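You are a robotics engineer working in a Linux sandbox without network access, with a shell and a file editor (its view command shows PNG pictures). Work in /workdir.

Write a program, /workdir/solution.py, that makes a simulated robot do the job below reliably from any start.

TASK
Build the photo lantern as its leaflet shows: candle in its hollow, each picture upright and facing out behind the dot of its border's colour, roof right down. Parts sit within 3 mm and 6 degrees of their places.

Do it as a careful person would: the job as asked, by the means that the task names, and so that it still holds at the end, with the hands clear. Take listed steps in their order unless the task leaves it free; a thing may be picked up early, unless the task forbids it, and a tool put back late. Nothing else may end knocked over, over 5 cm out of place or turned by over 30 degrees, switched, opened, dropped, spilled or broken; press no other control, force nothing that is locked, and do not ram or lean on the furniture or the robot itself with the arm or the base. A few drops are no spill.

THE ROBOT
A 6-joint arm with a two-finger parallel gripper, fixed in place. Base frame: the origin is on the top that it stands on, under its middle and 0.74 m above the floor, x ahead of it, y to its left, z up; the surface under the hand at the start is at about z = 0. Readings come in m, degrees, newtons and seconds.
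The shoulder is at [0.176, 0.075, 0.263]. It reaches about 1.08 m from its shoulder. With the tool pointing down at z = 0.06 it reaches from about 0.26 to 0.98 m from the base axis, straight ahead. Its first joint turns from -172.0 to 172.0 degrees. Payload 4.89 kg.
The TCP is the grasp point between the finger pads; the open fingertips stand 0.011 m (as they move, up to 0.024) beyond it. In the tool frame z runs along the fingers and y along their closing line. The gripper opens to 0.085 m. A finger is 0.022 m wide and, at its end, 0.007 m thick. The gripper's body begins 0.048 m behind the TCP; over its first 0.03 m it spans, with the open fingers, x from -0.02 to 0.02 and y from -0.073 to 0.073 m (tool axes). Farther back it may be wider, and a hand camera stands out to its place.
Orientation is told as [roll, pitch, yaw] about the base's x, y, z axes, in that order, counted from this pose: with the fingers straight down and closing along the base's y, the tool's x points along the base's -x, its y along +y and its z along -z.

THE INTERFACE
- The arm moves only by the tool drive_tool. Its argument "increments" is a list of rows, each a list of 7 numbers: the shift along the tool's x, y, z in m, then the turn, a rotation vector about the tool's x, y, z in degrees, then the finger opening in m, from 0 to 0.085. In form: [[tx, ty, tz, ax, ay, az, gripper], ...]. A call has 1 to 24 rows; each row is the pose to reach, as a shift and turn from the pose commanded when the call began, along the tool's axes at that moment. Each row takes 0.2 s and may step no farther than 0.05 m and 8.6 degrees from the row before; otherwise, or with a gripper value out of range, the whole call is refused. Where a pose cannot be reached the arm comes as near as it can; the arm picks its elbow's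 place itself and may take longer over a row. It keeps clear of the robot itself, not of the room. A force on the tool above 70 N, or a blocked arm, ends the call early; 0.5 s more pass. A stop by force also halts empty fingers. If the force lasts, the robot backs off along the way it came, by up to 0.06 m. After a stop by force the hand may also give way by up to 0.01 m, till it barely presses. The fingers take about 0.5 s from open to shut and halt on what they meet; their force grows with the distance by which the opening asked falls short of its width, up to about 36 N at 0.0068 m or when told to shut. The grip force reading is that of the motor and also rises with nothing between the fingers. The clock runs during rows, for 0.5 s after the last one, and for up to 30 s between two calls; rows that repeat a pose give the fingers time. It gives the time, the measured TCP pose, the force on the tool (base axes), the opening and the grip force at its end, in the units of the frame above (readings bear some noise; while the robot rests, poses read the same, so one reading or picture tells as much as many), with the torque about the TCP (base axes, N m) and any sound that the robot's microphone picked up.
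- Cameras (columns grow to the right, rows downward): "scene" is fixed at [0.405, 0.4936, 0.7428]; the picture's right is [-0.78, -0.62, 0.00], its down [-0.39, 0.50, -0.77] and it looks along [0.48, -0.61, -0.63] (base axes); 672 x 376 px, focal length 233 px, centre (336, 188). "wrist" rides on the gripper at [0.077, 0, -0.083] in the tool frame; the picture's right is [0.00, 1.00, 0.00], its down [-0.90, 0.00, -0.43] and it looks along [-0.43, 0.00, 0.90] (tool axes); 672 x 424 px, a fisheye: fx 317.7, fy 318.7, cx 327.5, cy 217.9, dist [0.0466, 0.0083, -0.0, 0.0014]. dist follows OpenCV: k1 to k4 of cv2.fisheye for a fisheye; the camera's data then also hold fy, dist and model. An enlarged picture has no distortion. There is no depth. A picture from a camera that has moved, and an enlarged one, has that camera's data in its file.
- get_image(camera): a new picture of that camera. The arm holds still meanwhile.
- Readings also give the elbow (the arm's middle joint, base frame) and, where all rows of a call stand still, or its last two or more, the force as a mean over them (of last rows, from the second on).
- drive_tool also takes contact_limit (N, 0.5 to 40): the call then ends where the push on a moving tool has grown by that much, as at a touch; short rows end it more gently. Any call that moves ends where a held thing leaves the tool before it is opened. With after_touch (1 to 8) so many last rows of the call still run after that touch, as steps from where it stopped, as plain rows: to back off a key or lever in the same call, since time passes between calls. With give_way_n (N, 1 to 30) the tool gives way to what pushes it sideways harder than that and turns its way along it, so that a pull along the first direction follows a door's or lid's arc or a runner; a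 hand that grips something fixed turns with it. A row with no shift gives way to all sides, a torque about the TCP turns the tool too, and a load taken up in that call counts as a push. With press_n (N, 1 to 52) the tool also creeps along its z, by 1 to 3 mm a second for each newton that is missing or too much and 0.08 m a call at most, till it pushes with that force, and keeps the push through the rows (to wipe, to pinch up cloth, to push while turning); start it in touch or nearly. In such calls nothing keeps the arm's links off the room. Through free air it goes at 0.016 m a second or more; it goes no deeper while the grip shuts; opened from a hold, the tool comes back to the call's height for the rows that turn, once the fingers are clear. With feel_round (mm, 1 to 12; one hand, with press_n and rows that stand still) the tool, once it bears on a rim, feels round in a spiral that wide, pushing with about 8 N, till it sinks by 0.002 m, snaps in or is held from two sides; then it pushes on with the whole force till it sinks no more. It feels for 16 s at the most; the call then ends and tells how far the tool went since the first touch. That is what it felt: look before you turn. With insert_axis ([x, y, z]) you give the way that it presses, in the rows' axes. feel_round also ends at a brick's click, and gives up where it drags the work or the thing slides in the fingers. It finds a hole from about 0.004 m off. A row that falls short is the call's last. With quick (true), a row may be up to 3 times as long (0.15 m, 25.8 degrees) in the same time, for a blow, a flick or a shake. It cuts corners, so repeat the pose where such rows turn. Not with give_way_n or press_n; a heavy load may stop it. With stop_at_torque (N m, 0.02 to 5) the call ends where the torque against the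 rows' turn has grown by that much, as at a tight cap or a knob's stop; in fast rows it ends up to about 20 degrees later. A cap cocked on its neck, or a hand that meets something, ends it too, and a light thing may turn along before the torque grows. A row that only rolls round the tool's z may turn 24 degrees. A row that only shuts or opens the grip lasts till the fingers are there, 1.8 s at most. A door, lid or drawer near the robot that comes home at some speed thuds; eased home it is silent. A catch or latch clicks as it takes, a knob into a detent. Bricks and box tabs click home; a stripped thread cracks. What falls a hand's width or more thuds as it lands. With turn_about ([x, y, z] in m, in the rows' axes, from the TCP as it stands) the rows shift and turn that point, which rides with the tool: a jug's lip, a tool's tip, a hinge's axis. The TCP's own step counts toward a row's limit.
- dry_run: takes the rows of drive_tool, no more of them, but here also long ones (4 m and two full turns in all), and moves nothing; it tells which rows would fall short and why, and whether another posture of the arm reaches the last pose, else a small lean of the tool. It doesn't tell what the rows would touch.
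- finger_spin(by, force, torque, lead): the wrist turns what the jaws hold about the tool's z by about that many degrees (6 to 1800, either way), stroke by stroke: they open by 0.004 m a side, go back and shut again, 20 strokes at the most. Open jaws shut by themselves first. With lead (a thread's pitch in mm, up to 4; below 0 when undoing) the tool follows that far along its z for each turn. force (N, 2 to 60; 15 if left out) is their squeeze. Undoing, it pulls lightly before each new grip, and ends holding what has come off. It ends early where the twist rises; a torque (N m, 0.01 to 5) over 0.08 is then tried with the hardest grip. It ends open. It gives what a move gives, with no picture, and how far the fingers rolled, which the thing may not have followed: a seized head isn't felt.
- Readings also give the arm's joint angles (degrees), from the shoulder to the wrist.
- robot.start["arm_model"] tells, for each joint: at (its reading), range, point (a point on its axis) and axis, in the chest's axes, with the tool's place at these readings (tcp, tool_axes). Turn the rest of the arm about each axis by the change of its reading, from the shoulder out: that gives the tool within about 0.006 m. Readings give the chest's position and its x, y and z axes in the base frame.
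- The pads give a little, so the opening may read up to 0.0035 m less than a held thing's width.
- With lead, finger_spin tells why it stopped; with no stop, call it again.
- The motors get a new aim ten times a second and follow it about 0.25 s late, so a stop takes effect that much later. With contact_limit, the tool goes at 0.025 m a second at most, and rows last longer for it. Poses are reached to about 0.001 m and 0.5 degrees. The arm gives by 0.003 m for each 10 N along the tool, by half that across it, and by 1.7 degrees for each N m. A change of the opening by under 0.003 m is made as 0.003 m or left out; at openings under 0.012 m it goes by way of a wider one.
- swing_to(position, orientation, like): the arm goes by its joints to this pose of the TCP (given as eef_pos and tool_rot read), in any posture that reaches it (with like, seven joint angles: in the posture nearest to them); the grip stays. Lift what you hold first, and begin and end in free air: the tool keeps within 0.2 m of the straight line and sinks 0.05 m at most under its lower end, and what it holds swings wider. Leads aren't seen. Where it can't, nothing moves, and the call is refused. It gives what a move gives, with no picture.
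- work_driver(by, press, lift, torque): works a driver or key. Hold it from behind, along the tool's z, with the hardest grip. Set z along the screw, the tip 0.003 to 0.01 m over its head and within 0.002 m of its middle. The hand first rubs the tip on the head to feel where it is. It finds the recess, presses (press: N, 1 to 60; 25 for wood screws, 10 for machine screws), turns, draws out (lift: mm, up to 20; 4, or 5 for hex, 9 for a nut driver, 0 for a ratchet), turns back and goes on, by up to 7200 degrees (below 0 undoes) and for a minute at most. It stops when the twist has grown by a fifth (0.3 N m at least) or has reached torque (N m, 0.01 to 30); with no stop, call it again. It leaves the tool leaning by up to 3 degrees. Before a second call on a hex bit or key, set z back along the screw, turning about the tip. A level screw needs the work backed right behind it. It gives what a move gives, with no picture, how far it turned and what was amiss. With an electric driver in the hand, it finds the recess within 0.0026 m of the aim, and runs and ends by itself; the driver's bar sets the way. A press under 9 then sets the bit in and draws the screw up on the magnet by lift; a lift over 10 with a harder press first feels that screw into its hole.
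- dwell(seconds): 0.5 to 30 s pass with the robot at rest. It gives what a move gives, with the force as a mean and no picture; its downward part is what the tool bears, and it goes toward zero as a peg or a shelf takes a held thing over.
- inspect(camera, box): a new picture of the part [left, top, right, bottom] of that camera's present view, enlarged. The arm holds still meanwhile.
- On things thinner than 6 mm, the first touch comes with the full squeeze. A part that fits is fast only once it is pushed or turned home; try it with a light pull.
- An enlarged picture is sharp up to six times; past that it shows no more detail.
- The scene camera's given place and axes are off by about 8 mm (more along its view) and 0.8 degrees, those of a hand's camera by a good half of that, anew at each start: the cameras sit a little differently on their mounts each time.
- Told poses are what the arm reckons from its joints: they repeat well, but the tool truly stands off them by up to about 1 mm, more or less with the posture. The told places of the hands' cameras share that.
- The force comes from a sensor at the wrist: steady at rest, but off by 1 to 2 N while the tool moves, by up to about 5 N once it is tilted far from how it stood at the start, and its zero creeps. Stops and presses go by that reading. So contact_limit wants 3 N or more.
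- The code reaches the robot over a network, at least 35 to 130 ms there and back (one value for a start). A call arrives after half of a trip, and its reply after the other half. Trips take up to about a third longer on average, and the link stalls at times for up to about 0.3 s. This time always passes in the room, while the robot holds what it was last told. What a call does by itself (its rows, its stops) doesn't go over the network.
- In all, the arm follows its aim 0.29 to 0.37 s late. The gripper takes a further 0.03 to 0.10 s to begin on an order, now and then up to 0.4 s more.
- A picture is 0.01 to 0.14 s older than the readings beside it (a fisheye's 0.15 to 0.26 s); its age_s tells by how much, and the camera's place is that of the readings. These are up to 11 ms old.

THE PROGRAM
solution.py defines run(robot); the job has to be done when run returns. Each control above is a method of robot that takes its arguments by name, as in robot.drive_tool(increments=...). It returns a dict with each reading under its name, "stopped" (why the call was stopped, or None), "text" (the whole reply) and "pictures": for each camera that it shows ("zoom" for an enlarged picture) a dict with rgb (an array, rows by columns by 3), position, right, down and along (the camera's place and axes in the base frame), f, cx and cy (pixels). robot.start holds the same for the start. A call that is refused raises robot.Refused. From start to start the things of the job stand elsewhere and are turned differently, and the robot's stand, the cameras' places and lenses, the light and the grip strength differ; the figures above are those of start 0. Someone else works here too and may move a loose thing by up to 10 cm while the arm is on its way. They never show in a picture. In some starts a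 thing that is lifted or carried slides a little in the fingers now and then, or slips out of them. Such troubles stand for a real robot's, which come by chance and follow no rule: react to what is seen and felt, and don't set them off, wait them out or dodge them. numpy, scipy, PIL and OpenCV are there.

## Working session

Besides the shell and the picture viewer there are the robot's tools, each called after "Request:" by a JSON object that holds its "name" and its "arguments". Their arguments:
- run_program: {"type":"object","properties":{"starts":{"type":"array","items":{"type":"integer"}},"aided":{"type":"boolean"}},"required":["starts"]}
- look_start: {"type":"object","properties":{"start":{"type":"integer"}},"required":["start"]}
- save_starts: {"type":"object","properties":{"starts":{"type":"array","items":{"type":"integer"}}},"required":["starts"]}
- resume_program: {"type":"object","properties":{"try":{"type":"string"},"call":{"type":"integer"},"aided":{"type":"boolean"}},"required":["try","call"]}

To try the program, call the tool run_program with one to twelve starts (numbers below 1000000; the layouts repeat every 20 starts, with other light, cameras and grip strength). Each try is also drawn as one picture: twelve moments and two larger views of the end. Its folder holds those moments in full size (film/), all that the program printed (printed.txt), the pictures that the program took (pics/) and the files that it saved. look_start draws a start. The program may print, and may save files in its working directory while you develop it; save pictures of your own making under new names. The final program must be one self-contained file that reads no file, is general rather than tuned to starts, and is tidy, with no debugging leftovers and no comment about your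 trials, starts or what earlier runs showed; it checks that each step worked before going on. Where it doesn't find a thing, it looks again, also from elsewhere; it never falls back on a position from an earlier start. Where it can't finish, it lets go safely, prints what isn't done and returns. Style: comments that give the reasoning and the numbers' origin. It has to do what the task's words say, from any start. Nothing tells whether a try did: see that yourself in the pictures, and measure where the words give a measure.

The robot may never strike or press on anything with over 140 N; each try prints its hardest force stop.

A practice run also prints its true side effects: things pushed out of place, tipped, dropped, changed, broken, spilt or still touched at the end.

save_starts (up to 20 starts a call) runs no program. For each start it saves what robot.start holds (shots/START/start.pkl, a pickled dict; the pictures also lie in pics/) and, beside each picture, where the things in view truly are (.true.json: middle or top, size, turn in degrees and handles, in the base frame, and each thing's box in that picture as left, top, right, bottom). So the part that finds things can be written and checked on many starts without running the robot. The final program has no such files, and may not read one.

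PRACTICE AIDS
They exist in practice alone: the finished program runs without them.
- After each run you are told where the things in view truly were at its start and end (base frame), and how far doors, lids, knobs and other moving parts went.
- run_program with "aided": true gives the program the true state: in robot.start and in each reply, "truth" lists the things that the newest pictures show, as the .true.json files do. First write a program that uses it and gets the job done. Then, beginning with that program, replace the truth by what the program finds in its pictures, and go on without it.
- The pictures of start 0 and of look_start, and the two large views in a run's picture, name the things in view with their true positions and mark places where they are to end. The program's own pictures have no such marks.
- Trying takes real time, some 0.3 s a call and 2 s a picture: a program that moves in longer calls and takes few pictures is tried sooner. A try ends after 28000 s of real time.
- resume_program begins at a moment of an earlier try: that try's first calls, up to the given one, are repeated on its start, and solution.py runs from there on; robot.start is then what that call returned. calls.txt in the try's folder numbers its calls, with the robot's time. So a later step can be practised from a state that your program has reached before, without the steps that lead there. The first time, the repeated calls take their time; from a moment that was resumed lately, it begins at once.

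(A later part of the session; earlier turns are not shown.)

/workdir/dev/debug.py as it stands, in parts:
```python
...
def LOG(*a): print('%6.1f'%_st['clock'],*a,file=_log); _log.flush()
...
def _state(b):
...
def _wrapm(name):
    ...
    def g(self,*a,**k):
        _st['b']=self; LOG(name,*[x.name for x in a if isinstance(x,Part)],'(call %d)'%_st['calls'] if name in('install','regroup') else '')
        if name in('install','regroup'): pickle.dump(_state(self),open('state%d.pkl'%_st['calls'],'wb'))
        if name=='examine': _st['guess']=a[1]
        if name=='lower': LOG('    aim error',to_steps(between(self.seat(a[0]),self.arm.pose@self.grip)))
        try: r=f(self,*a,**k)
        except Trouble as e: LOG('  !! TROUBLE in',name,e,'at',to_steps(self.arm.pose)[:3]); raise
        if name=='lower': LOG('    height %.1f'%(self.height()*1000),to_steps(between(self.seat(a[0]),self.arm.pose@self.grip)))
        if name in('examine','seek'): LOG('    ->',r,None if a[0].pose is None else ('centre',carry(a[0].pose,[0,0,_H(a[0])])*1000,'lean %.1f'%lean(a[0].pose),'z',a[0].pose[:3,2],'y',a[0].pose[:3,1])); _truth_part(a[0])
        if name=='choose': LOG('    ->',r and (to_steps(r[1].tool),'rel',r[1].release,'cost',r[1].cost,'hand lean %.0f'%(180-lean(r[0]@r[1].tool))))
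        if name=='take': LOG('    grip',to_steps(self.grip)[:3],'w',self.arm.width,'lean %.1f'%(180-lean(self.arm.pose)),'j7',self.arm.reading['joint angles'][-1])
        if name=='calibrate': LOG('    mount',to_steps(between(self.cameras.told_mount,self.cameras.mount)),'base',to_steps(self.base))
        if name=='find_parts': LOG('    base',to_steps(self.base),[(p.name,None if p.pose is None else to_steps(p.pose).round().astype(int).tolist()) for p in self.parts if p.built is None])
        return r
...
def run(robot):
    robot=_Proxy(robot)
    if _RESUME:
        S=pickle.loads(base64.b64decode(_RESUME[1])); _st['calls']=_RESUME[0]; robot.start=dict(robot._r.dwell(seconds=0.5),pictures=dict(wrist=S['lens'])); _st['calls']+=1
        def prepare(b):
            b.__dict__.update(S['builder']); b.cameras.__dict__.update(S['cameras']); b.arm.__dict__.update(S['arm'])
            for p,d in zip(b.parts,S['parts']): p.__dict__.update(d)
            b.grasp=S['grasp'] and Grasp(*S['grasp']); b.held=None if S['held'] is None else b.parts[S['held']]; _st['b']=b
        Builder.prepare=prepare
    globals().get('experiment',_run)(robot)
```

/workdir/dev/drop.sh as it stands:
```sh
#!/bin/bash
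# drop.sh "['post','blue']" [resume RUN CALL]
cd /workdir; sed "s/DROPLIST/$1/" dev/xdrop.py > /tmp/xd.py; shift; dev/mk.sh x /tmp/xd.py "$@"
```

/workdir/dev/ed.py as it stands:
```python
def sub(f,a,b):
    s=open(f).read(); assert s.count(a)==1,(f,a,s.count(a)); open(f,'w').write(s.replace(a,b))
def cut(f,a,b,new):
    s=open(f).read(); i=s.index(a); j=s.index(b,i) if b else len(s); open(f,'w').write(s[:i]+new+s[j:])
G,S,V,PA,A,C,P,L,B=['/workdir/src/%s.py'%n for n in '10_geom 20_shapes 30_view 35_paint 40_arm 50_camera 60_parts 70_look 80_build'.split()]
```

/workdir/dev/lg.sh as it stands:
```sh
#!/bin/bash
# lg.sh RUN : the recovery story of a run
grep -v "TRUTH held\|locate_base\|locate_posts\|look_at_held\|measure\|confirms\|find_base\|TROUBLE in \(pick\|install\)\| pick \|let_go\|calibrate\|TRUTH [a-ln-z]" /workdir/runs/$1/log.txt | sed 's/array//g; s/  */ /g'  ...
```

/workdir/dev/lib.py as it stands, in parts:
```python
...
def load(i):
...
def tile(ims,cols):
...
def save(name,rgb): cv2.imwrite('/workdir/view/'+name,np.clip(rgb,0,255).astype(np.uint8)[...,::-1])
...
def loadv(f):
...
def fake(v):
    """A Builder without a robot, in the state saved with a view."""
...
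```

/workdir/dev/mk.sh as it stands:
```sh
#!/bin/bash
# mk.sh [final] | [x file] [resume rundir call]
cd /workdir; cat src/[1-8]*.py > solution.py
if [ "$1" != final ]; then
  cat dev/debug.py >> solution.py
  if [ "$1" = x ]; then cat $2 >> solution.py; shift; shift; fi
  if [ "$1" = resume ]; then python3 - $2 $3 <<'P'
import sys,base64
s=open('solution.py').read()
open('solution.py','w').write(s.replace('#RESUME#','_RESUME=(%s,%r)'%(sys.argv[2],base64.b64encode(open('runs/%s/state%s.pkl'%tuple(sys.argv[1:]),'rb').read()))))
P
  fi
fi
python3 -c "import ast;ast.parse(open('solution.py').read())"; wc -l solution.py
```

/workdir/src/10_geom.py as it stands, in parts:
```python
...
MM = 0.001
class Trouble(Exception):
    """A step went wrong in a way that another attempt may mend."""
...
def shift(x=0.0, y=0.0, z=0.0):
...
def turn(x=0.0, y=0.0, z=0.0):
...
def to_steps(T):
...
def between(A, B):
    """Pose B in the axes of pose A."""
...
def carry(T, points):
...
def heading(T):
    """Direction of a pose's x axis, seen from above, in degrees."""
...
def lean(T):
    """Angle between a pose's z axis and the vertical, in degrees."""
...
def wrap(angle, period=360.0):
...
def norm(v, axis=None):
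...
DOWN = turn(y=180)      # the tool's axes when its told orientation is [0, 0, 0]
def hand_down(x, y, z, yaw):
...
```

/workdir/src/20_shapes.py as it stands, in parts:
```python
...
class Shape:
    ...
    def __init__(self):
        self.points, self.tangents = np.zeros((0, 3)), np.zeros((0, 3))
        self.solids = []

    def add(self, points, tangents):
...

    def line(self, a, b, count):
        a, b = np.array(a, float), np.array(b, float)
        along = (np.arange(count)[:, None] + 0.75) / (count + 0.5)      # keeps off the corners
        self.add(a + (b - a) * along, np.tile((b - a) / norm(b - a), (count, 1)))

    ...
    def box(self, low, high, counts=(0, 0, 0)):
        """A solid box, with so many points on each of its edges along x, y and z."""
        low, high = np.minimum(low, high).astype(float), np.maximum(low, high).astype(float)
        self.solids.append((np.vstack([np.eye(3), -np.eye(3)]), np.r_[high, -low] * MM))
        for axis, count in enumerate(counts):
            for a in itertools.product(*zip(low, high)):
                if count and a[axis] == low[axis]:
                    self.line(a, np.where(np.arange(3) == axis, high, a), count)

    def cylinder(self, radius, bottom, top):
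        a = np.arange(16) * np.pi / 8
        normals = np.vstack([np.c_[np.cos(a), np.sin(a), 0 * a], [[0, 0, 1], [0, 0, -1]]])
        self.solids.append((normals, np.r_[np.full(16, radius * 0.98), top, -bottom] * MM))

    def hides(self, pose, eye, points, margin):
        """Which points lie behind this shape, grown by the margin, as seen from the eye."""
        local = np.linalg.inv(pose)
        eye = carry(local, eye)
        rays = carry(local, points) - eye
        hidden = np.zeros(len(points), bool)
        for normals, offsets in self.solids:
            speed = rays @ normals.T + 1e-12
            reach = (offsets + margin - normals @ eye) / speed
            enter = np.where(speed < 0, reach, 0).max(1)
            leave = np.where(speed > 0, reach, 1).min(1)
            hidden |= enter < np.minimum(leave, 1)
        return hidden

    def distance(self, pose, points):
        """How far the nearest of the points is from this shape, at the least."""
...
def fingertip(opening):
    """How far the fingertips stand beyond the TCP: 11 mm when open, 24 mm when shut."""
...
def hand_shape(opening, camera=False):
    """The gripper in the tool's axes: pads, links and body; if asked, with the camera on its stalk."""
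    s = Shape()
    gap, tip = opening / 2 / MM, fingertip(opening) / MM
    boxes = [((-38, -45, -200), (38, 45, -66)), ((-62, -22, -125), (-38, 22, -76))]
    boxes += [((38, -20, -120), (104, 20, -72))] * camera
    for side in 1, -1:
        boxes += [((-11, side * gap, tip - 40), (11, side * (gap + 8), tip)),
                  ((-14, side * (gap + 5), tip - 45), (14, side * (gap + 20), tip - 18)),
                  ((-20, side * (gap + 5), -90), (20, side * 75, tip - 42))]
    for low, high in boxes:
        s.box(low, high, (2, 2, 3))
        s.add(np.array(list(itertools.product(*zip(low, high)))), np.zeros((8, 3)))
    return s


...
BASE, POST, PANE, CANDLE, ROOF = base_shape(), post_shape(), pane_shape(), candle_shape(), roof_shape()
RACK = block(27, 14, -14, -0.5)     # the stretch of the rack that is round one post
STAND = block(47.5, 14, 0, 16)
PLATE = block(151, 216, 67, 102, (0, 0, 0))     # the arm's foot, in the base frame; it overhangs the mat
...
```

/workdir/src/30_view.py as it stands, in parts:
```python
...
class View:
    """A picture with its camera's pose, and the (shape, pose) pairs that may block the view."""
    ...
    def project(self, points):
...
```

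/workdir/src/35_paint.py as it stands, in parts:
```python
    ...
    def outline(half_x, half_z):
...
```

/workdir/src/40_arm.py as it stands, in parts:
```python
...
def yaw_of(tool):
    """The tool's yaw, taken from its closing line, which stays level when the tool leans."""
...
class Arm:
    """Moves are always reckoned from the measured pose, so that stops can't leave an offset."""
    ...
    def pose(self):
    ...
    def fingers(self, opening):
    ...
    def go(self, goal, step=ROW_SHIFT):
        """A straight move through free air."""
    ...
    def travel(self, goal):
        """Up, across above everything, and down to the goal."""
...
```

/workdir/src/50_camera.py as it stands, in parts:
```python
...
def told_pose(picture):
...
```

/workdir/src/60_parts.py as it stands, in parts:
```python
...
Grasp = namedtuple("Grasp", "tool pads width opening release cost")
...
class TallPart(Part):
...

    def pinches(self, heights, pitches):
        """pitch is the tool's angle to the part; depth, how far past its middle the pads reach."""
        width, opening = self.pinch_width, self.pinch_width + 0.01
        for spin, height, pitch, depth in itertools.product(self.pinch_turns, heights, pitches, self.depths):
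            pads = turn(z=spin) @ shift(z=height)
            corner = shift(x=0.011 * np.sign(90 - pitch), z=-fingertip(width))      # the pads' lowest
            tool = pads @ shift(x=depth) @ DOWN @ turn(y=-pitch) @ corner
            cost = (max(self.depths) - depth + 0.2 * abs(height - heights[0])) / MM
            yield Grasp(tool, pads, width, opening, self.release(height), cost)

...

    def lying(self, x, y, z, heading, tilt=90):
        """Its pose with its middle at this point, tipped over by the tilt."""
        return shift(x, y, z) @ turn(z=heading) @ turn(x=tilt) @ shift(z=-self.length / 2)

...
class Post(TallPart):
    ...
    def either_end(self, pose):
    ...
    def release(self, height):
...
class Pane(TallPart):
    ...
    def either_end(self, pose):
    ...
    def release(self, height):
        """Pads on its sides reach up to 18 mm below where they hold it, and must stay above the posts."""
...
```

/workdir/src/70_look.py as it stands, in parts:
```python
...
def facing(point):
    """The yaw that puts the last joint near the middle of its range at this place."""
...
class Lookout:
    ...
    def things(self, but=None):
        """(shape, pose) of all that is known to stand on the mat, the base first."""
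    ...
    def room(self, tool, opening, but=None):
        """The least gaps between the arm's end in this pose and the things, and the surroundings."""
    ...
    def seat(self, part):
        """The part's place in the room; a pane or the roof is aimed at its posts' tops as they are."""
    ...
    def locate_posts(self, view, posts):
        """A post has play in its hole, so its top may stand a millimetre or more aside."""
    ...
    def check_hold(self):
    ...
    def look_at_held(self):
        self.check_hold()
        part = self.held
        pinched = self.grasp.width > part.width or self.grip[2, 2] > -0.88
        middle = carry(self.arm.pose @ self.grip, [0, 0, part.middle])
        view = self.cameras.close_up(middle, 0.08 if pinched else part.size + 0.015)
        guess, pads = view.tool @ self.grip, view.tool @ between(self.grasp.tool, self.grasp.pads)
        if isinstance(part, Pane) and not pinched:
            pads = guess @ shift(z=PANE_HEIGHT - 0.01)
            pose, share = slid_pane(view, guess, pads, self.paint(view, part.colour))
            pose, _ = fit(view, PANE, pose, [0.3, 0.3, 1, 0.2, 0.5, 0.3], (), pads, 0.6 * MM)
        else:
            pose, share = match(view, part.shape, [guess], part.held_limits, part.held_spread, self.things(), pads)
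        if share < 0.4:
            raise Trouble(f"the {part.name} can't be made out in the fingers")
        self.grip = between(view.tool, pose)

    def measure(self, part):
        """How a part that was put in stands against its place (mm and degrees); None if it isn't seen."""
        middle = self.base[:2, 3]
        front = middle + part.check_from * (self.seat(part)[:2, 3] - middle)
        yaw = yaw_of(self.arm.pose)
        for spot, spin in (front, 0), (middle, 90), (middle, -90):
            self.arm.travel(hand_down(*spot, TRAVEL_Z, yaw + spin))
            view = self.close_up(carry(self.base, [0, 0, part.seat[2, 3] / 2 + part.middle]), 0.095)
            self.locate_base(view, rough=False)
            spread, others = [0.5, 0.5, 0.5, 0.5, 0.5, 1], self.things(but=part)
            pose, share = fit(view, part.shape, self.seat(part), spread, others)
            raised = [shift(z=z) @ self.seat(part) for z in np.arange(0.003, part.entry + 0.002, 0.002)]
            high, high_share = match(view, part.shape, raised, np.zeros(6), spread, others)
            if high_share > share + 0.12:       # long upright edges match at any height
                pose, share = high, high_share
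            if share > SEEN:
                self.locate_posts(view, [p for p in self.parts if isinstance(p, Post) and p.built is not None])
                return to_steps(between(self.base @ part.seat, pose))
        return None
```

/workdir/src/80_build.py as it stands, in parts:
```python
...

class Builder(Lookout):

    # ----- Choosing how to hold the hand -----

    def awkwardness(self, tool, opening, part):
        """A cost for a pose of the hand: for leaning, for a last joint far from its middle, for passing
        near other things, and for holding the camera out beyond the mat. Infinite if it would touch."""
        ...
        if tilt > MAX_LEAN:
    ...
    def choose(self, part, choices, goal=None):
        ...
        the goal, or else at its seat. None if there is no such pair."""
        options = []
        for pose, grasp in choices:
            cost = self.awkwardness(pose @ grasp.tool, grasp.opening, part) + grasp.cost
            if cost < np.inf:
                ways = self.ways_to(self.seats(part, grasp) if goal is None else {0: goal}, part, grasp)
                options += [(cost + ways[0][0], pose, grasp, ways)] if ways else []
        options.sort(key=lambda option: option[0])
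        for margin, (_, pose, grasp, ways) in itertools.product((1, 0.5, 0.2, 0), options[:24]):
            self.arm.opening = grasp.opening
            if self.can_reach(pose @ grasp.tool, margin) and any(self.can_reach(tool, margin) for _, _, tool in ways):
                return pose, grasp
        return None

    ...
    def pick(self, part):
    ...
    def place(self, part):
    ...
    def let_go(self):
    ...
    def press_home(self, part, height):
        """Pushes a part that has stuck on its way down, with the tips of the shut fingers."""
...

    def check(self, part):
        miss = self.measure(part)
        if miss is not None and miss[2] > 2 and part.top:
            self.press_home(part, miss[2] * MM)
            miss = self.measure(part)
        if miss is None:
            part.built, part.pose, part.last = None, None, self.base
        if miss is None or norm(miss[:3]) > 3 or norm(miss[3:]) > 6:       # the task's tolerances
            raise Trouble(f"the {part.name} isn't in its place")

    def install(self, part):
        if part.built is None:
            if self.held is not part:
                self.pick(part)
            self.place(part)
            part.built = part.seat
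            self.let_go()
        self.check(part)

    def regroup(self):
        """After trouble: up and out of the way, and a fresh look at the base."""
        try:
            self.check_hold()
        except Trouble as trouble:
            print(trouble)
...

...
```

```bash
cd /workdir; cat > dev/s4.py <<'E'
exec(open('dev/lib.py').read())
v=loadv('runs/031_start0/v017.pkl'); b=fake(v); p=b.parts[5]
S=pickle.load(open('runs/031_start0/state370.pkl','rb')); p.pose=S['parts'][5]['pose']
names={id(BASE):'base',id(STAND):'stand',id(PANE):'pane',id(POST):'post',id(RACK):'rack',id(ROOF):'roof',id(CANDLE):'candle',id(PLATE):'plate'}
for g in p.pinches((0.03,0.05,0.07,0.012,0.086),(50,60,70,80,90,100,110,120,130)):
    if g.cost-0.2*abs(g.pads[2,3]-.03)/MM<7.9: continue
    tool=p.pose@g.tool; hand=hand_shape(g.opening,True); pts=carry(tool,hand.points)
    gaps=[(min(s.distance(T,pts),hand.distance(tool,carry(T,s.points))),names[id(s)]) for s,T in b.things(but=p) if s is not PLATE]
    r=b.room(tool,g.opening,p)
    if r[0]>-.008: print('h %.0f'%(g.pads[2,3]*1000),'spin %.0f'%heading(g.pads),'lean %.0f'%(180-lean(tool)),'cam dir',tool[:3,0].round(2),np.array(r)*1000,min(gaps)[1],'yaw %.0f'%wrap(yaw_of(tool)-facing(tool[:2,3])))
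E
python3 dev/s4.py
```

```text
h 30 spin 90 lean 10 cam dir [ 0.7  -0.7   0.17] [1.06 7.33] pane yaw 172
h 30 spin 90 lean 0 cam dir [ 0.71 -0.71 -0.  ] [-4.73  7.34] pane yaw 172
h 50 spin 90 lean 10 cam dir [ 0.7  -0.7   0.17] [-6.67 10.83] pane yaw 171
h 50 spin 90 lean 0 cam dir [ 0.71 -0.71 -0.  ] [-3.09 10.85] pane yaw 171
h 70 spin 90 lean 0 cam dir [ 0.71 -0.71 -0.  ] [ 0.36 14.35] pane yaw 170
h 12 spin 90 lean 30 cam dir [ 0.61 -0.61  0.5 ] [-7.    3.81] pane yaw 173
h 12 spin 90 lean 20 cam dir [ 0.67 -0.66  0.34] [-4.45  4.04] stand yaw 173
h 12 spin 90 lean 10 cam dir [ 0.7  -0.7   0.17] [-6.95  4.18] stand yaw 173
h 12 spin 90 lean 50 cam dir [ 0.45 -0.45 -0.77] [ -3.09 -30.74] stand yaw 173
h 86 spin 90 lean 30 cam dir [ 0.61 -0.61  0.5 ] [-0.06 16.78] pane yaw 168
h 86 spin 90 lean 20 cam dir [ 0.67 -0.66  0.34] [-3.52 17.01] pane yaw 169
h 86 spin 90 lean 10 cam dir [ 0.7  -0.7   0.17] [-4.4  17.14] pane yaw 169
h 86 spin 90 lean 0 cam dir [ 0.71 -0.71 -0.  ] [-2.71 17.15] pane yaw 169
h 86 spin 90 lean 40 cam dir [ 0.54 -0.54 -0.64] [-4.8  16.46] pane yaw 168
h 30 spin -90 lean 130 cam dir [ 0.45 -0.45 -0.77] [  16.44 -292.44] stand yaw -8
h 30 spin -90 lean 140 cam dir [ 0.54 -0.54 -0.64] [  16.37 -309.41] stand yaw -8
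h 30 spin -90 lean 150 cam dir [ 0.61 -0.61 -0.5 ] [  11.41 -299.4 ] stand yaw -8
h 30 spin -90 lean 160 cam dir [ 0.66 -0.66 -0.34] [  10.22 -305.02] stand yaw -8
h 30 spin -90 lean 170 cam dir [ 0.7  -0.7  -0.18] [  18.22 -306.74] stand yaw -8
h 30 spin -90 lean 180 cam dir [ 0.71 -0.71 -0.  ] [  28.23 -299.89] stand yaw -9
h 30 spin -90 lean 170 cam dir [ 0.7  -0.7   0.17] [  23.62 -297.82] stand yaw -9
h 30 spin -90 lean 160 cam dir [ 0.67 -0.66  0.34] [  19.22 -288.15] stand yaw -8
h 30 spin -90 lean 150 cam dir [ 0.61 -0.61  0.5 ] [  15.19 -271.01] stand yaw -8
h 50 spin -90 lean 130 cam dir [ 0.45 -0.45 -0.77] [   8.33 -288.81] stand yaw -10
h 50 spin -90 lean 140 cam dir [ 0.54 -0.54 -0.64] [  12.13 -307.02] stand yaw -9
h 50 spin -90 lean 150 cam dir [ 0.61 -0.61 -0.5 ] [  17.64 -302.94] stand yaw -9
h 50 spin -90 lean 160 cam dir [ 0.66 -0.66 -0.34] [  22.35 -301.51] stand yaw -9
h 50 spin -90 lean 170 cam dir [ 0.7  -0.7  -0.18] [  19.18 -309.75] stand yaw -9
h 50 spin -90 lean 180 cam dir [ 0.71 -0.71 -0.  ] [  12.64 -296.39] stand yaw -10
h 50 spin -90 lean 170 cam dir [ 0.7  -0.7   0.17] [  14.41 -294.32] stand yaw -10
h 50 spin -90 lean 160 cam dir [ 0.67 -0.66  0.34] [  17.45 -284.64] stand yaw -10
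h 50 spin -90 lean 150 cam dir [ 0.61 -0.61  0.5 ] [  16.54 -267.5 ] stand yaw -9
h 70 spin -90 lean 130 cam dir [ 0.45 -0.45 -0.77] [  -0.56 -285.07] stand yaw -11
h 70 spin -90 lean 140 cam dir [ 0.54 -0.54 -0.64] [   2.12 -303.41] stand yaw -11
h 70 spin -90 lean 150 cam dir [ 0.61 -0.61 -0.5 ] [   4.82 -306.49] stand yaw -10
h 70 spin -90 lean 160 cam dir [ 0.66 -0.66 -0.34] [   7.93 -304.9 ] stand yaw -10
h 70 spin -90 lean 170 cam dir [ 0.7  -0.7  -0.18] [   2.8  -306.23] stand yaw -11
h 70 spin -90 lean 180 cam dir [ 0.71 -0.71 -0.  ] [  -3.86 -292.88] stand yaw -11
h 70 spin -90 lean 170 cam dir [ 0.7  -0.7   0.17] [  -3.06 -290.81] stand yaw -11
h 70 spin -90 lean 160 cam dir [ 0.67 -0.66  0.34] [  -1.63 -281.14] stand yaw -11
h 70 spin -90 lean 150 cam dir [ 0.61 -0.61  0.5 ] [   0.47 -264.  ] stand yaw -11
h 12 spin -90 lean 130 cam dir [ 0.45 -0.45 -0.77] [   8.45 -295.67] stand yaw -7
h 12 spin -90 lean 140 cam dir [ 0.54 -0.54 -0.64] [   6.94 -306.21] stand yaw -7
h 12 spin -90 lean 150 cam dir [ 0.61 -0.61 -0.5 ] [   5.05 -298.78] stand yaw -7
h 12 spin -90 lean 160 cam dir [ 0.66 -0.66 -0.34] [   2.73 -308.18] stand yaw -7
h 12 spin -90 lean 170 cam dir [ 0.7  -0.7  -0.18] [   3.2  -307.68] stand yaw -7
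h 12 spin -90 lean 180 cam dir [ 0.71 -0.71 -0.  ] [  13.49 -303.05] stand yaw -8
h 12 spin -90 lean 170 cam dir [ 0.7  -0.7   0.17] [  11.48 -300.98] stand yaw -8
h 12 spin -90 lean 160 cam dir [ 0.67 -0.66  0.34] [   9.51 -291.3 ] stand yaw -7
h 12 spin -90 lean 150 cam dir [ 0.61 -0.61  0.5 ] [   7.67 -274.16] stand yaw -7
h 86 spin -90 lean 130 cam dir [ 0.45 -0.45 -0.77] [  -5.19 -281.84] stand yaw -12
h 86 spin -90 lean 140 cam dir [ 0.54 -0.54 -0.64] [  -5.19 -300.47] stand yaw -12
h 86 spin -90 lean 150 cam dir [ 0.61 -0.61 -0.5 ] [  -3.52 -309.35] stand yaw -11
h 86 spin -90 lean 160 cam dir [ 0.66 -0.66 -0.34] [  -1.76 -307.72] stand yaw -11
h 86 spin -90 lean 170 cam dir [ 0.7  -0.7  -0.18] [  -7.27 -303.42] stand yaw -12
h 86 spin -90 lean 180 cam dir [ 0.71 -0.71 -0.  ] [  -6.66 -290.07] stand yaw -12
h 86 spin -90 lean 170 cam dir [ 0.7  -0.7   0.17] [  -4.54 -288.01] stand yaw -12
h 86 spin -90 lean 160 cam dir [ 0.67 -0.66  0.34] [  -7.89 -278.33] stand yaw -12
h 86 spin -90 lean 150 cam dir [ 0.61 -0.61  0.5 ] [  -7.93 -261.2 ] stand yaw -12
```

```bash
cd /workdir; cp -r src bak/src_032; python3 - <<'E'
exec(open('dev/ed.py').read())
sub(S,"        self.solids = []\n","        self.normals, self.offsets = np.zeros((0, 3)), np.zeros(0)      # the solids' faces\n        self.firsts = []        # where each solid's faces begin\n")
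sub(S,"    def line(self, a, b, count):","""    def solid(self, normals, offsets):
        self.firsts.append(len(self.offsets))
        self.normals, self.offsets = np.vstack([self.normals, normals]), np.r_[self.offsets, offsets * MM]

    def line(self, a, b, count):""")
sub(S,"self.solids.append((np.vstack([np.eye(3), -np.eye(3)]), np.r_[high, -low] * MM))","self.solid(np.vstack([np.eye(3), -np.eye(3)]), np.r_[high, -low])")
sub(S,"self.solids.append((normals, np.r_[np.full(16, radius * 0.98), top, -bottom] * MM))","self.solid(normals, np.r_[np.full(16, radius * 0.98), top, -bottom])")
cut(S,"        rays = carry(local, points) - eye","\n\nCORNERS",'''        speed = self.normals @ (carry(local, points) - eye).T + 1e-12
        reach = (self.offsets + margin - self.normals @ eye)[:, None] / speed
        enter = np.maximum.reduceat(np.where(speed < 0, reach, 0), self.firsts)
        leave = np.minimum.reduceat(np.where(speed > 0, reach, 1), self.firsts)
        return (enter < np.minimum(leave, 1)).any(0)

    def distance(self, pose, points):
        """How far the nearest of the points is from this shape, at the least."""
        beyond = self.normals @ carry(np.linalg.inv(pose), points).T - self.offsets[:, None]
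        return np.maximum.reduceat(beyond, self.firsts).min(initial=np.inf)
''')
sub(S,"""    boxes = [((-38, -45, -200), (38, 45, -66)), ((-62, -22, -125), (-38, 22, -76))]
    boxes += [((38, -20, -120), (104, 20, -72))] * camera""","""    boxes = [((-20, -45, -78), (20, 45, -48)), ((-38, -45, -200), (38, 45, -78)), ((-62, -22, -125), (-38, 22, -78))]
    boxes += [((38, -20, -120), (104, 20, -74))] * camera""")
E
cat > /tmp/p.py <<'E'
exec(open('dev/lib.py').read())
v=loadv('runs/031_start0/v017.pkl'); b=fake(v); p=b.parts[5]
T=hand_down(.4,-.1,.1,20)
t=time.time()
for k in range(100): r=b.room(T,.03,p)
print(r,(time.time()-t)*10,'ms')
t=time.time()
for k in range(100): o=v.outline(BASE,b.base,b.things()[1:])
print(len(o[0]),(time.time()-t)*10,'ms')
import cProfile; cProfile.run('for k in range(100): r=b.room(T,.03,p)',sort='tottime')
E
python3 /tmp/p.py | head -16; nproc; ls runs/028_start0/film | head -20
```

```text
(np.float64(0.012184837276035698), np.float64(0.06818483727603569)) 2.5956225395202637 ms
0 1.6064953804016113 ms
         219603 function calls (217403 primitive calls) in 0.367 seconds

   Ordered by: internal time

   ncalls  tottime  percall  cumtime  percall filename:lineno(function)
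     6600    0.139    0.000    0.139    0.000 {method 'reduceat' of 'numpy.ufunc' objects}
     6600    0.058    0.000    0.323    0.000 all:153(distance)
     9000    0.046    0.000    0.048    0.000 all:52(carry)
     6600    0.034    0.000    0.075    0.000 _linalg.py:557(inv)
     6800    0.010    0.000    0.010    0.000 {method 'reduce' of 'numpy.ufunc' objects}
     6600    0.006    0.000    0.013    0.000 _linalg.py:207(_commonType)
     6600    0.004    0.000    0.009    0.000 _ufunc_config.py:448(__enter__)
     2200    0.004    0.000    0.339    0.000 all:1042(gap)
     6600    0.004    0.000    0.005    0.000 _linalg.py:182(_makearray)
2
00_0s.png
01_18s.png
02_45s.png
03_77s.png
04_100s.png
05_128s.png
06_161s.png
07_202s.png
08_254s.png
09_317s.png
10_394s.png
11_470s.png
```

```bash
cd /workdir; cat > /tmp/xq.py <<'E'

def experiment(robot):
    arm=Arm(robot); cam=told_pose(robot.start['pictures']['scene']); out=[]
    mid=carry(cam,[0,0.0,0.40])
    for op,spin in ((0.082,0),(0.024,0),(0.082,90),(0.024,90)):
        T=np.eye(4); T[:3,1]=cam[:3,2]; T[:3,2]=cam[:3,1]; T[:3,0]=np.cross(T[:3,1],T[:3,2]); T[:3,3]=mid
        T=T@turn(z=spin)@shift(z=.075); arm.opening=op
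        try: arm.travel(T)
        except Trouble as e:
            print(e); T=T@turn(z=180); arm.travel(T)
        arm.fingers(op)
        p=robot.inspect(camera='scene',box=[246,108,426,268])['pictures']['zoom']
        out.append((p,arm.pose,arm.width))
    pickle.dump(out,open('hand.pkl','wb'))
E
dev/mk.sh x /tmp/xq.py
```

```text
1756 solution.py
```

Request:
{"name": "run_program", "arguments": {"starts": [0], "aided": true}}

```text
start 0: the program ran to its end; ended at 34 s after 25 calls; force stops 0; side effects: none; picture: runs/033_start0/film.png
truly, at the start (base frame, m): plaster lantern base middle [0.48, 0.009, 0.022], turned 47.0 degrees; battery candle middle [0.56, 0.161, 0.027], turned -50.0 degrees; grooved post middle [0.749, 0.213, 0.073], turned -135.0 degrees; grooved post middle [0.711, 0.175, 0.073], turned -135.0 degrees; grooved post middle [0.672, 0.136, 0.073], turned -135.0 degrees; grooved post middle [0.634, 0.098, 0.073], turned -135.0 degrees; lake pane middle [0.323, -0.268, 0.058], turned -135.0 degrees; sunset pane middle [0.408, -0.183, 0.058], turned -135.0 degrees; daisy pane middle [0.326, -0.101, 0.058], turned -135.0 degrees; poppy pane middle [0.241, -0.186, 0.058], turned -135.0 degrees; lantern roof middle [0.603, 0.244, 0.043], turned -135.0 degrees; photo lantern leaflet middle [0.701, -0.186, 0.133], turned -136.0 degrees
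truly, at the end (base frame, m): plaster lantern base middle [0.48, 0.009, 0.022], turned 47.0 degrees; battery candle middle [0.56, 0.161, 0.027], turned -50.0 degrees; grooved post middle [0.749, 0.213, 0.073], turned -135.0 degrees; grooved post middle [0.711, 0.175, 0.073], turned -135.0 degrees; grooved post middle [0.672, 0.136, 0.073], turned -135.0 degrees; grooved post middle [0.634, 0.098, 0.073], turned -135.0 degrees; lake pane middle [0.323, -0.268, 0.058], turned -135.0 degrees; sunset pane middle [0.408, -0.183, 0.058], turned -135.0 degrees; daisy pane middle [0.326, -0.101, 0.058], turned -135.0 degrees; poppy pane middle [0.241, -0.186, 0.058], turned -135.0 degrees; lantern roof middle [0.603, 0.244, 0.043], turned -135.0 degrees
```

```bash
cd /workdir; cat > /tmp/p.py <<'E'
exec(open('dev/lib.py').read())
ims=[]
for p,T,w in pickle.load(open('runs/033_start0/hand.pkl','rb')):
    v=View(p,told_pose(p)); im=np.ascontiguousarray((255*(p['rgb']/255.)**.5).astype(np.uint8)); h=hand_shape(w,True)
    for k in h.firsts:
        hi=h.offsets[k:k+3]; lo=-h.offsets[k+3:k+6]; C=np.array(list(itertools.product(*zip(lo,hi))))
        uv=v.project(carry(T,C))
        for i in range(8):
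            for b in (1,2,4):
                if not i&b: cv2.line(im,tuple(np.int32(uv[i]*16)),tuple(np.int32(uv[i|b]*16)),(255,0,255),1,cv2.LINE_AA,4)
    ims.append(cv2.resize(im,(660,587)))
save('a.png',tile(ims,2))
E
python3 /tmp/p.py
```

```text
(no output)
```

View /workdir/view/a.png

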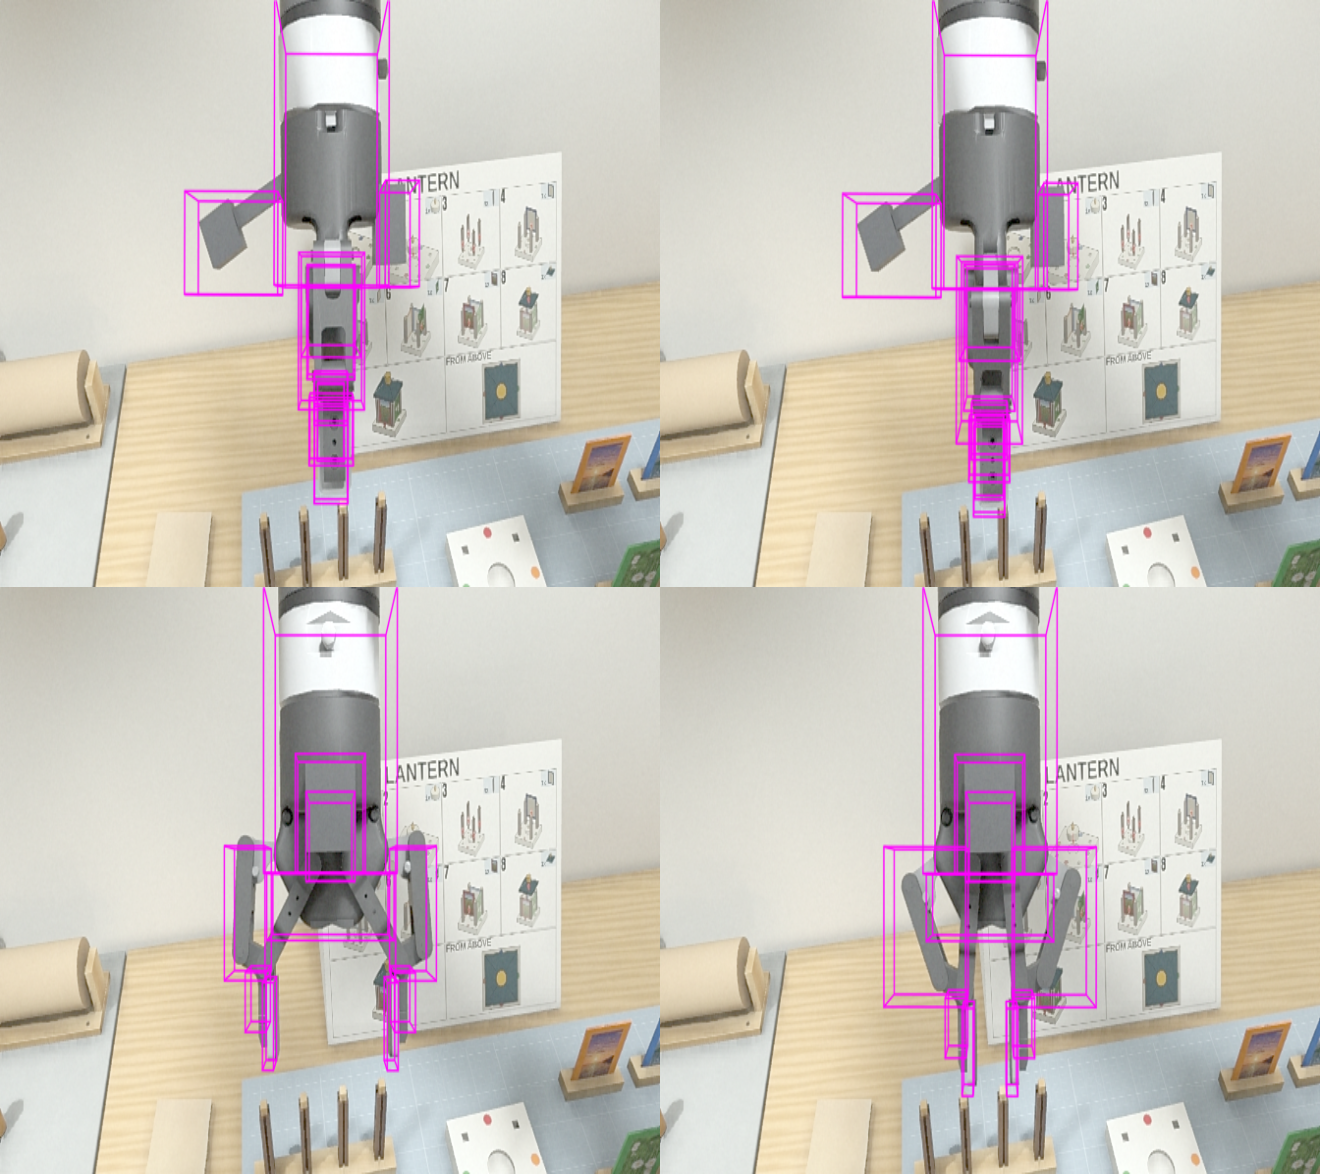

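```bash
cd /workdir; python3 - <<'E'
exec(open('dev/ed.py').read())
cut(S,"    boxes = [((-20, -45, -78)","    for low, high in boxes:","""    boxes = [((-20, -45, -92), (20, 45, -48)), ((-38, -45, -200), (38, 45, -92)), ((-57, -22, -120), (-38, 22, -78))]
    boxes += [((60, -20, -110), (100, 20, -76)), ((38, -20, -125), (75, 20, -95))] * camera
    for side in 1, -1:
        boxes += [((-11, side * gap, tip - 40), (11, side * (gap + 8), tip)),
                  ((-14, side * (gap + 5), tip - 45), (14, side * (gap + 20), tip - 18)),
                  ((-20, side * (gap + 5), tip - 65), (20, side * min(75, gap + 42), tip - 42)),
                  ((-20, side * (gap + 5), -90), (20, side * 75, tip - 65))]
""")
cut(P,"    def pinches(self","    def lying(",'''    def pinches(self, heights, pitches, rolls=(0,)):
        """pitch is the tool's angle to the part; depth, how far past its middle the pads reach.
        Without a roll, the camera is on the side of the part's foot."""
        width, opening = self.pinch_width, self.pinch_width + 0.01
        for spin, height, pitch, depth, roll in itertools.product(self.pinch_turns, heights, pitches, self.depths, rolls):
            pads = turn(z=spin) @ shift(z=height)
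            corner = shift(x=0.011 * np.sign(90 - pitch), z=-fingertip(width))      # the pads' lowest
            tool = pads @ shift(x=depth) @ DOWN @ turn(y=-pitch) @ corner @ turn(z=roll)
            cost = (max(self.depths) - depth + 0.2 * abs(height - heights[0])) / MM
            yield Grasp(tool, pads, width, opening, self.release(height), cost)

    def grasps(self, pose):
        found = super().grasps(pose)
        if lean(pose) > 20:
            found += itertools.product(self.either_end(pose), self.pinches(self.pinch_heights, (30, 38, 45, 52)))
        return found

    def carries(self, pose):
        """(pose, grasp) pairs that only serve to lay it down somewhere else."""
        heights = (0.05, 0.037, 0.062, 0.025, 0.074, 0.012, 0.086)
        return list(itertools.product([pose], self.pinches(heights, range(45, 136, 15), (0, 180))))

''')
sub(B,"""        options = []
        for pose, grasp in choices:
            cost = self.awkwardness(pose @ grasp.tool, grasp.opening, part) + grasp.cost
""","""        options = []
        for pose, grasp in choices:
            tool = pose @ grasp.tool
            cost = self.awkwardness(tool, grasp.opening, part) + grasp.cost
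            cost += sum(30 for failed in self.failed if norm(to_steps(between(failed, tool))) < 25)
""")
sub(B,"""class Builder(Lookout):

""","""class Builder(Lookout):
    def __init__(self, robot):
        super().__init__(robot)
        self.failed = []        # poses of the hand from which nothing was taken

""")
sub(B,"""        arm.opening = grasp.opening
        axes =""","""        arm.opening = grasp.opening
        self.failed.append(part.pose @ grasp.tool)      # till it has worked
        axes =""")
sub(B,"""        self.check_hold()
        arm.go(shift(*0.025""","""        self.check_hold()
        self.failed.pop()
        arm.go(shift(*0.025""")
E
dev/drop.sh "['orange','green','red','roof']" resume 031_start0 272
```

```text
1778 solution.py
```

```bash
cd /workdir; python3 - <<'E'
exec(open('dev/ed.py').read())
# on resume, go straight to the first part that isn't built
sub('dev/debug.py',"        Builder.prepare=prepare","""            if S.get('regroup'): b.regroup()
        Builder.prepare=prepare; _inst=Builder.install; done=[d['name'] for d in S['parts'] if d['built'] is not None]
        Builder.install=lambda b,p: None if p.name in done else _inst(b,p)""")
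sub('dev/debug.py',"pickle.dump(_state(self),","pickle.dump(dict(_state(self),regroup=name=='regroup'),")
import pickle
f='runs/031_start0/state272.pkl'; pickle.dump(dict(pickle.load(open(f,'rb')),regroup=True),open(f,'wb'))
E
dev/drop.sh "['orange','green','red','roof']" resume 031_start0 272
```

```text
1780 solution.py
```

Request:
{"name": "resume_program", "arguments": {"try": "031_start0", "call": 272, "aided": true}}

```text
start 0: the program ran to its end; ended at 776 s after 493 calls; force stops 0; side effects: none; picture: runs/034_start0/film.png
truly, at the start (base frame, m): plaster lantern base middle [0.48, 0.009, 0.022], turned 47.0 degrees; battery candle middle [0.56, 0.161, 0.027], turned -50.0 degrees; grooved post middle [0.749, 0.213, 0.073], turned -135.0 degrees; grooved post middle [0.711, 0.175, 0.073], turned -135.0 degrees; grooved post middle [0.672, 0.136, 0.073], turned -135.0 degrees; grooved post middle [0.634, 0.098, 0.073], turned -135.0 degrees; lake pane middle [0.323, -0.268, 0.058], turned -135.0 degrees; sunset pane middle [0.408, -0.183, 0.058], turned -135.0 degrees; daisy pane middle [0.326, -0.101, 0.058], turned -135.0 degrees; poppy pane middle [0.241, -0.186, 0.058], turned -135.0 degrees; lantern roof middle [0.603, 0.244, 0.043], turned -135.0 degrees; photo lantern leaflet middle [0.701, -0.186, 0.133], turned -136.0 degrees
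truly, at the end (base frame, m): plaster lantern base middle [0.48, 0.009, 0.022], turned 47.0 degrees; grooved post middle [0.423, 0.007, 0.085], turned -133.0 degrees; grooved post middle [0.482, -0.047, 0.085], turned -133.0 degrees; grooved post middle [0.478, 0.066, 0.085], turned 137.0 degrees; grooved post middle [0.537, 0.012, 0.085], turned -133.0 degrees; lake pane middle [0.45, 0.036, 0.084], turned -134.0 degrees; sunset pane middle [0.453, -0.02, 0.084], turned -43.0 degrees; daisy pane middle [0.325, -0.101, 0.058], turned -135.0 degrees; poppy pane middle [0.241, -0.186, 0.058], turned -135.0 degrees; lantern roof middle [0.603, 0.244, 0.043], turned -135.0 degrees; photo lantern leaflet middle [0.701, -0.186, 0.133], turned -136.0 degrees; photo lantern project board middle [0.479, 0.007, 0.013], turned -135.0 degrees
the blue pane isn't in the fingers
the arm didn't get there (stopped in row 7: the held thing left the tool; the commanded pose is now the measured one)
the blue pane isn't in the fingers
the arm didn't get there (the held thing left the tool)
the orange pane isn't in the fingers
the orange pane is nowhere to be seen
the orange pane is nowhere to be seen
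the orange pane is nowhere to be seen
the orange pane is nowhere to be seen
Not done: orange pane, green pane, red pane, roof
```

```bash
cd /workdir; dev/lg.sh 034_start0 | grep -v fit_all | head -120
```

```text
 0.0 regroup (call 273)
 291.4 install blue pane (call 277)
 291.4 seek blue pane 
 306.5 examine blue pane 
 332.3 match 010 right_way_up PANE [-0.57 -0.96 -0.05 0.57 0.14 0.21] share 0.90 n 78
 332.3 -> True ('centre', ([ 362.95, -137.5 , 17.92]), 'lean 80.2', 'z', ([-0.7 , 0.69, 0.17]), 'y', ([-0.12, 0.12, -0.99]))
 332.3 true minus belief [0.05 0.5 1.08] yaw -135.0 tilt 79
 332.3 -> None ('centre', ([ 362.95, -137.5 , 17.92]), 'lean 80.2', 'z', ([-0.7 , 0.69, 0.17]), 'y', ([-0.12, 0.12, -0.99]))
 332.3 true minus belief [0.05 0.5 1.08] yaw -135.0 tilt 79
 332.3 choose blue pane 
 332.3 -> None
 332.3 lay_out blue pane 
 332.3 choose blue pane 
 332.3 -> (([ -0. , -15.98, 83.15, -105.38, 105.38, 36.28]), 'rel', 0.05500000000000001, 'cost', 8.0, 'hand lean 52')
 332.3 choose blue pane 
 332.3 -> (([ -0. , -15.46, 55.29, -80.18, -80.18, -61.52]), 'rel', 0.07100000000000001, 'cost', 10.399999999999999, 'hand lean 5')
 332.3 take blue pane 
 341.2 match 011 locate_near PANE [ 0.04 -0.25 0.26 -0.08 -0.15 0.05] share 0.93 n 42
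 345.9 drive line {'contact_limit': 6} left [ 0.38 0.58 -0.25 -0.26 -0.12 -0.08] F [-0.8, -0.1, 0.8] w 0.082 []
 350.3 grip [-49.1 -0. 29.4] w 0.072 lean 5.2 j7 -3.7
 350.3 set_down 
 361.3 drive line {'contact_limit': 5} left [ 1.37 -0.35 4.71 0.1 -0.38 -0. ] F [-0.5, -0.3, 0.6] w 0.072 stopped in row 10: touch []
 364.4 examine blue pane 
 379.6 match 016 right_way_up PANE [ 0.08 -0.83 0.16 0.21 0.02 -0.01] share 0.86 n 92
 379.6 -> True ('centre', ([493.18, 162.77, 9.26]), 'lean 90.2', 'z', ([-0.87, 0.5 , -0. ]), 'y', ([ 0., 0., -1.]))
 379.6 true minus belief [-0.18 0.23 0.74] yaw -120.0 tilt 90
 379.6 choose blue pane 
 379.6 -> (([ -0. , -15.98, 83.15, -105.38, 105.38, 36.28]), 'rel', 0.05500000000000001, 'cost', 8.0, 'hand lean 52')
 379.6 take blue pane 
 390.4 match 017 locate_near PANE [ 1.51 -0.07 0.7 0.04 0.34 0.02] share 0.92 n 116
 397.2 drive line {'contact_limit': 6} left [-0.06 -0.12 0.42 0.15 -0.06 -0.03] F [0.1, -1.0, 0.5] w 0.082 []
 400.5 grip [37.16 0. 76.51] w 0.072 lean 52.2 j7 -135.9
 400.5 place blue pane 
 402.6 drive line {} left [ 30.47 -0.95 -21.72 -0.16 -0.4 0.12] F [0.0, -0.4, -0.4] w 0.0 stopped in row 7: the held thing left the tool ['heard: thud']
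 402.6 regroup (call 398)
 413.5 install blue pane (call 405)
 413.5 seek blue pane 
 428.6 examine blue pane 
 455.9 match 027 right_way_up PANE [ 0.42 -1.15 -0.33 -0.09 0.05 -0.07] share 0.87 n 92
 455.9 -> True ('centre', ([440.88, 201.85, 8.66]), 'lean 90.7', 'z', ([-0.82, 0.57, -0.01]), 'y', ([ 0.01, -0. , -1. ]))
 455.9 true minus belief [-0.88 0.15 1.34] yaw -125.0 tilt 90
 455.9 -> None ('centre', ([440.88, 201.85, 8.66]), 'lean 90.7', 'z', ([-0.82, 0.57, -0.01]), 'y', ([ 0.01, -0. , -1. ]))
 455.9 true minus belief [-0.88 0.15 1.34] yaw -125.0 tilt 90
 455.9 choose blue pane 
 455.9 -> (([ -0. , -16.69, 66.64, -96.18, 96.18, 46.91]), 'rel', 0.067, 'cost', 10.399999999999999, 'hand lean 39')
 455.9 take blue pane 
 466.0 match 028 locate_near PANE [0.47 0.76 1.04 0.07 0.48 0.21] share 0.60 n 92
 470.6 drive line {'contact_limit': 6} left [ 0.06 -0.3 0.08 -0.11 0.05 0.2 ] F [-0.1, -0.3, 0.9] w 0.0824 []
 473.9 grip [42.31 -0. 54.32] w 0.072 lean 39.1 j7 -120.8
 473.9 place blue pane 
 488.2 lower blue pane 
 488.2 aim error [ 0.39 -0. 114.99 -0.01 -0.02 0.08]
 491.1 drive line {'contact_limit': 5} left [ 0.16 -0.14 -0.06 -0. 0. -0. ] F [1.0, 0.5, -0.6] w 0.072 []
 492.9 drive line {'contact_limit': 5} left [ 0.12 0.23 -0.34 -0. 0. -0. ] F [0.7, 0.1, -1.1] w 0.072 []
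 492.9 height 66.9 [ 0.48 0.49 66.89 -0.01 -0.02 0.08]
 496.1 check blue pane 
 501.3 install orange pane (call 479)
 501.3 choose orange pane 
 501.3 -> (([ 0., 0., 98., -180., 0., 0.]), 'rel', 0, 'cost', 0, 'hand lean 0')
 510.8 match 034 locate_standing PANE [-0.13 -0.74 0.06 -1.89 0.12 0.38] share 0.83 n 102
 510.8 fit 034 locate_standing PANE [ 0.08 -0.33 0.34 -0.12 0.03 -0.16] share 0.79 n 102
 510.8 choose orange pane 
 510.8 -> (([ 0., 0., 98., -180., 0., 0.]), 'rel', 0, 'cost', 0, 'hand lean 2')
 510.8 take orange pane 
 514.5 match 035 locate_near PANE [-1.23 0.11 0.06 0.07 -0.25 0.21] share 0.66 n 102
 518.1 drive line {'contact_limit': 6} left [-0.36 -0.55 -0.23 -0.18 -0.12 0.28] F [-0.2, 0.3, 0.0] w 0.028 []
 523.7 grip [-0.62 0. 98.97] w 0.0024 lean 1.9 j7 86.8
 523.7 place orange pane 
 535.2 ## DROPPED orange pane at [452.88 -19.89 253.36]
 535.2 !! TROUBLE in place the arm didn't get there (the held thing left the tool) at [452.8 -19.9 249.2]
 535.2 regroup (call 511)
 539.6 install orange pane (call 516)
 539.6 seek orange pane 
 554.6 examine orange pane 
 576.8 -> False None
 576.8 true [([0.453, -0.02, 0.084], 0)]
 576.8 examine orange pane 
 587.8 -> False None
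 587.8 true [([0.453, -0.02, 0.084], 0)]
 587.8 examine orange pane 
 598.6 -> False None
 598.6 true [([0.453, -0.02, 0.084], 0)]
 598.6 !! TROUBLE in seek the orange pane is nowhere to be seen at [ 521.6 -294.8 299.8]
 598.6 regroup (call 580)
 603.2 install orange pane (call 583)
 603.2 seek orange pane 
 618.5 examine orange pane 
 640.2 -> False None
 640.2 true [([0.453, -0.02, 0.084], 0)]
 640.2 examine orange pane 
 651.1 -> False None
 651.1 true [([0.453, -0.02, 0.084], 0)]
 651.1 !! TROUBLE in seek the orange pane is nowhere to be seen at [ 448.2 -207.9 299.8]
 651.1 regroup (call 631)
 655.3 install orange pane (call 634)
 655.3 seek orange pane 
 670.4 examine orange pane 
 692.1 -> False None
 692.1 true [([0.453, -0.02, 0.084], 0)]
 692.1 examine orange pane 
 703.1 -> False None
 703.1 true [([0.453, -0.02, 0.084], 0)]
 703.1 examine orange pane 
 713.4 -> False None
 713.4 true [([0.453, -0.02, 0.084], 0)]
 713.4 !! TROUBLE in seek the orange pane is nowhere to be seen at [ 526.8 -288. 299.7]
 713.4 regroup (call 698)
 718.0 install orange pane (call 701)
 718.0 seek orange pane 
 733.3 examine orange pane 
 754.3 -> False None
 754.3 true [([0.453, -0.02, 0.084], 0)]
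 754.3 examine orange pane 
 765.3 -> False None
 765.3 true [([0.453, -0.02, 0.084], 0)]
 765.3 examine orange pane 
 775.7 -> False None
 775.7 true [([0.453, -0.02, 0.084], 0)]
 775.7 !! TROUBLE in seek the orange pane is nowhere to be seen at [ 526.7 -287.6 300.8]
 775.7 park 
```

```bash
cd /workdir; python3 - <<'E'
exec(open('dev/ed.py').read())
cut(B,"    def check(self, part):","    def regroup",'''    def check(self, part):
        """Whether the part is in its place, if need be after a push; if so, it counts as built."""
        view, miss = self.measure(part)
        if view and miss[2] > 2 and part.top:
            self.press_home(part, miss[2] * MM)
            view, miss = self.measure(part)
        if not view or norm(miss[:3]) > 3 or norm(miss[3:]) > 6:        # the task's tolerances
            return False
        part.built = part.seat
        self.locate_posts(view, [post for post in self.parts if isinstance(post, Post) and post.built is not None])
        return True

    def install(self, part):
        if self.held is not part:
            if part.pose is None and self.check(part):      # it may have fallen into its place
                return
            self.pick(part)
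        self.place(part)
        part.pose, part.last = None, self.seat(part)
        self.let_go()
        if not self.check(part):
            raise Trouble(f"the {part.name} isn't in its place")

''')
sub(L,'''        """How a part that was put in stands against its place (mm and degrees); None if it isn't seen."""''','''        """A view that shows the part at or over its place, if any, and how far it is off (mm, degrees)."""''')
sub(L,"""                self.locate_posts(view, [p for p in self.parts if isinstance(p, Post) and p.built is not None])
                return to_steps(between(self.base @ part.seat, pose))
        return None""","""                return view, to_steps(between(self.base @ part.seat, pose))
        return None, None""")
E
cat > /tmp/xq.py <<'E'

_inst0=Builder.install
def inst(b,p):
    LOG('EMPTY',p.name); v,m=b.measure(p); LOG('EMPTY ->',m); _inst0(b,p)
Builder.install=inst
E
dev/mk.sh x /tmp/xq.py
```

```text
1762 solution.py
```

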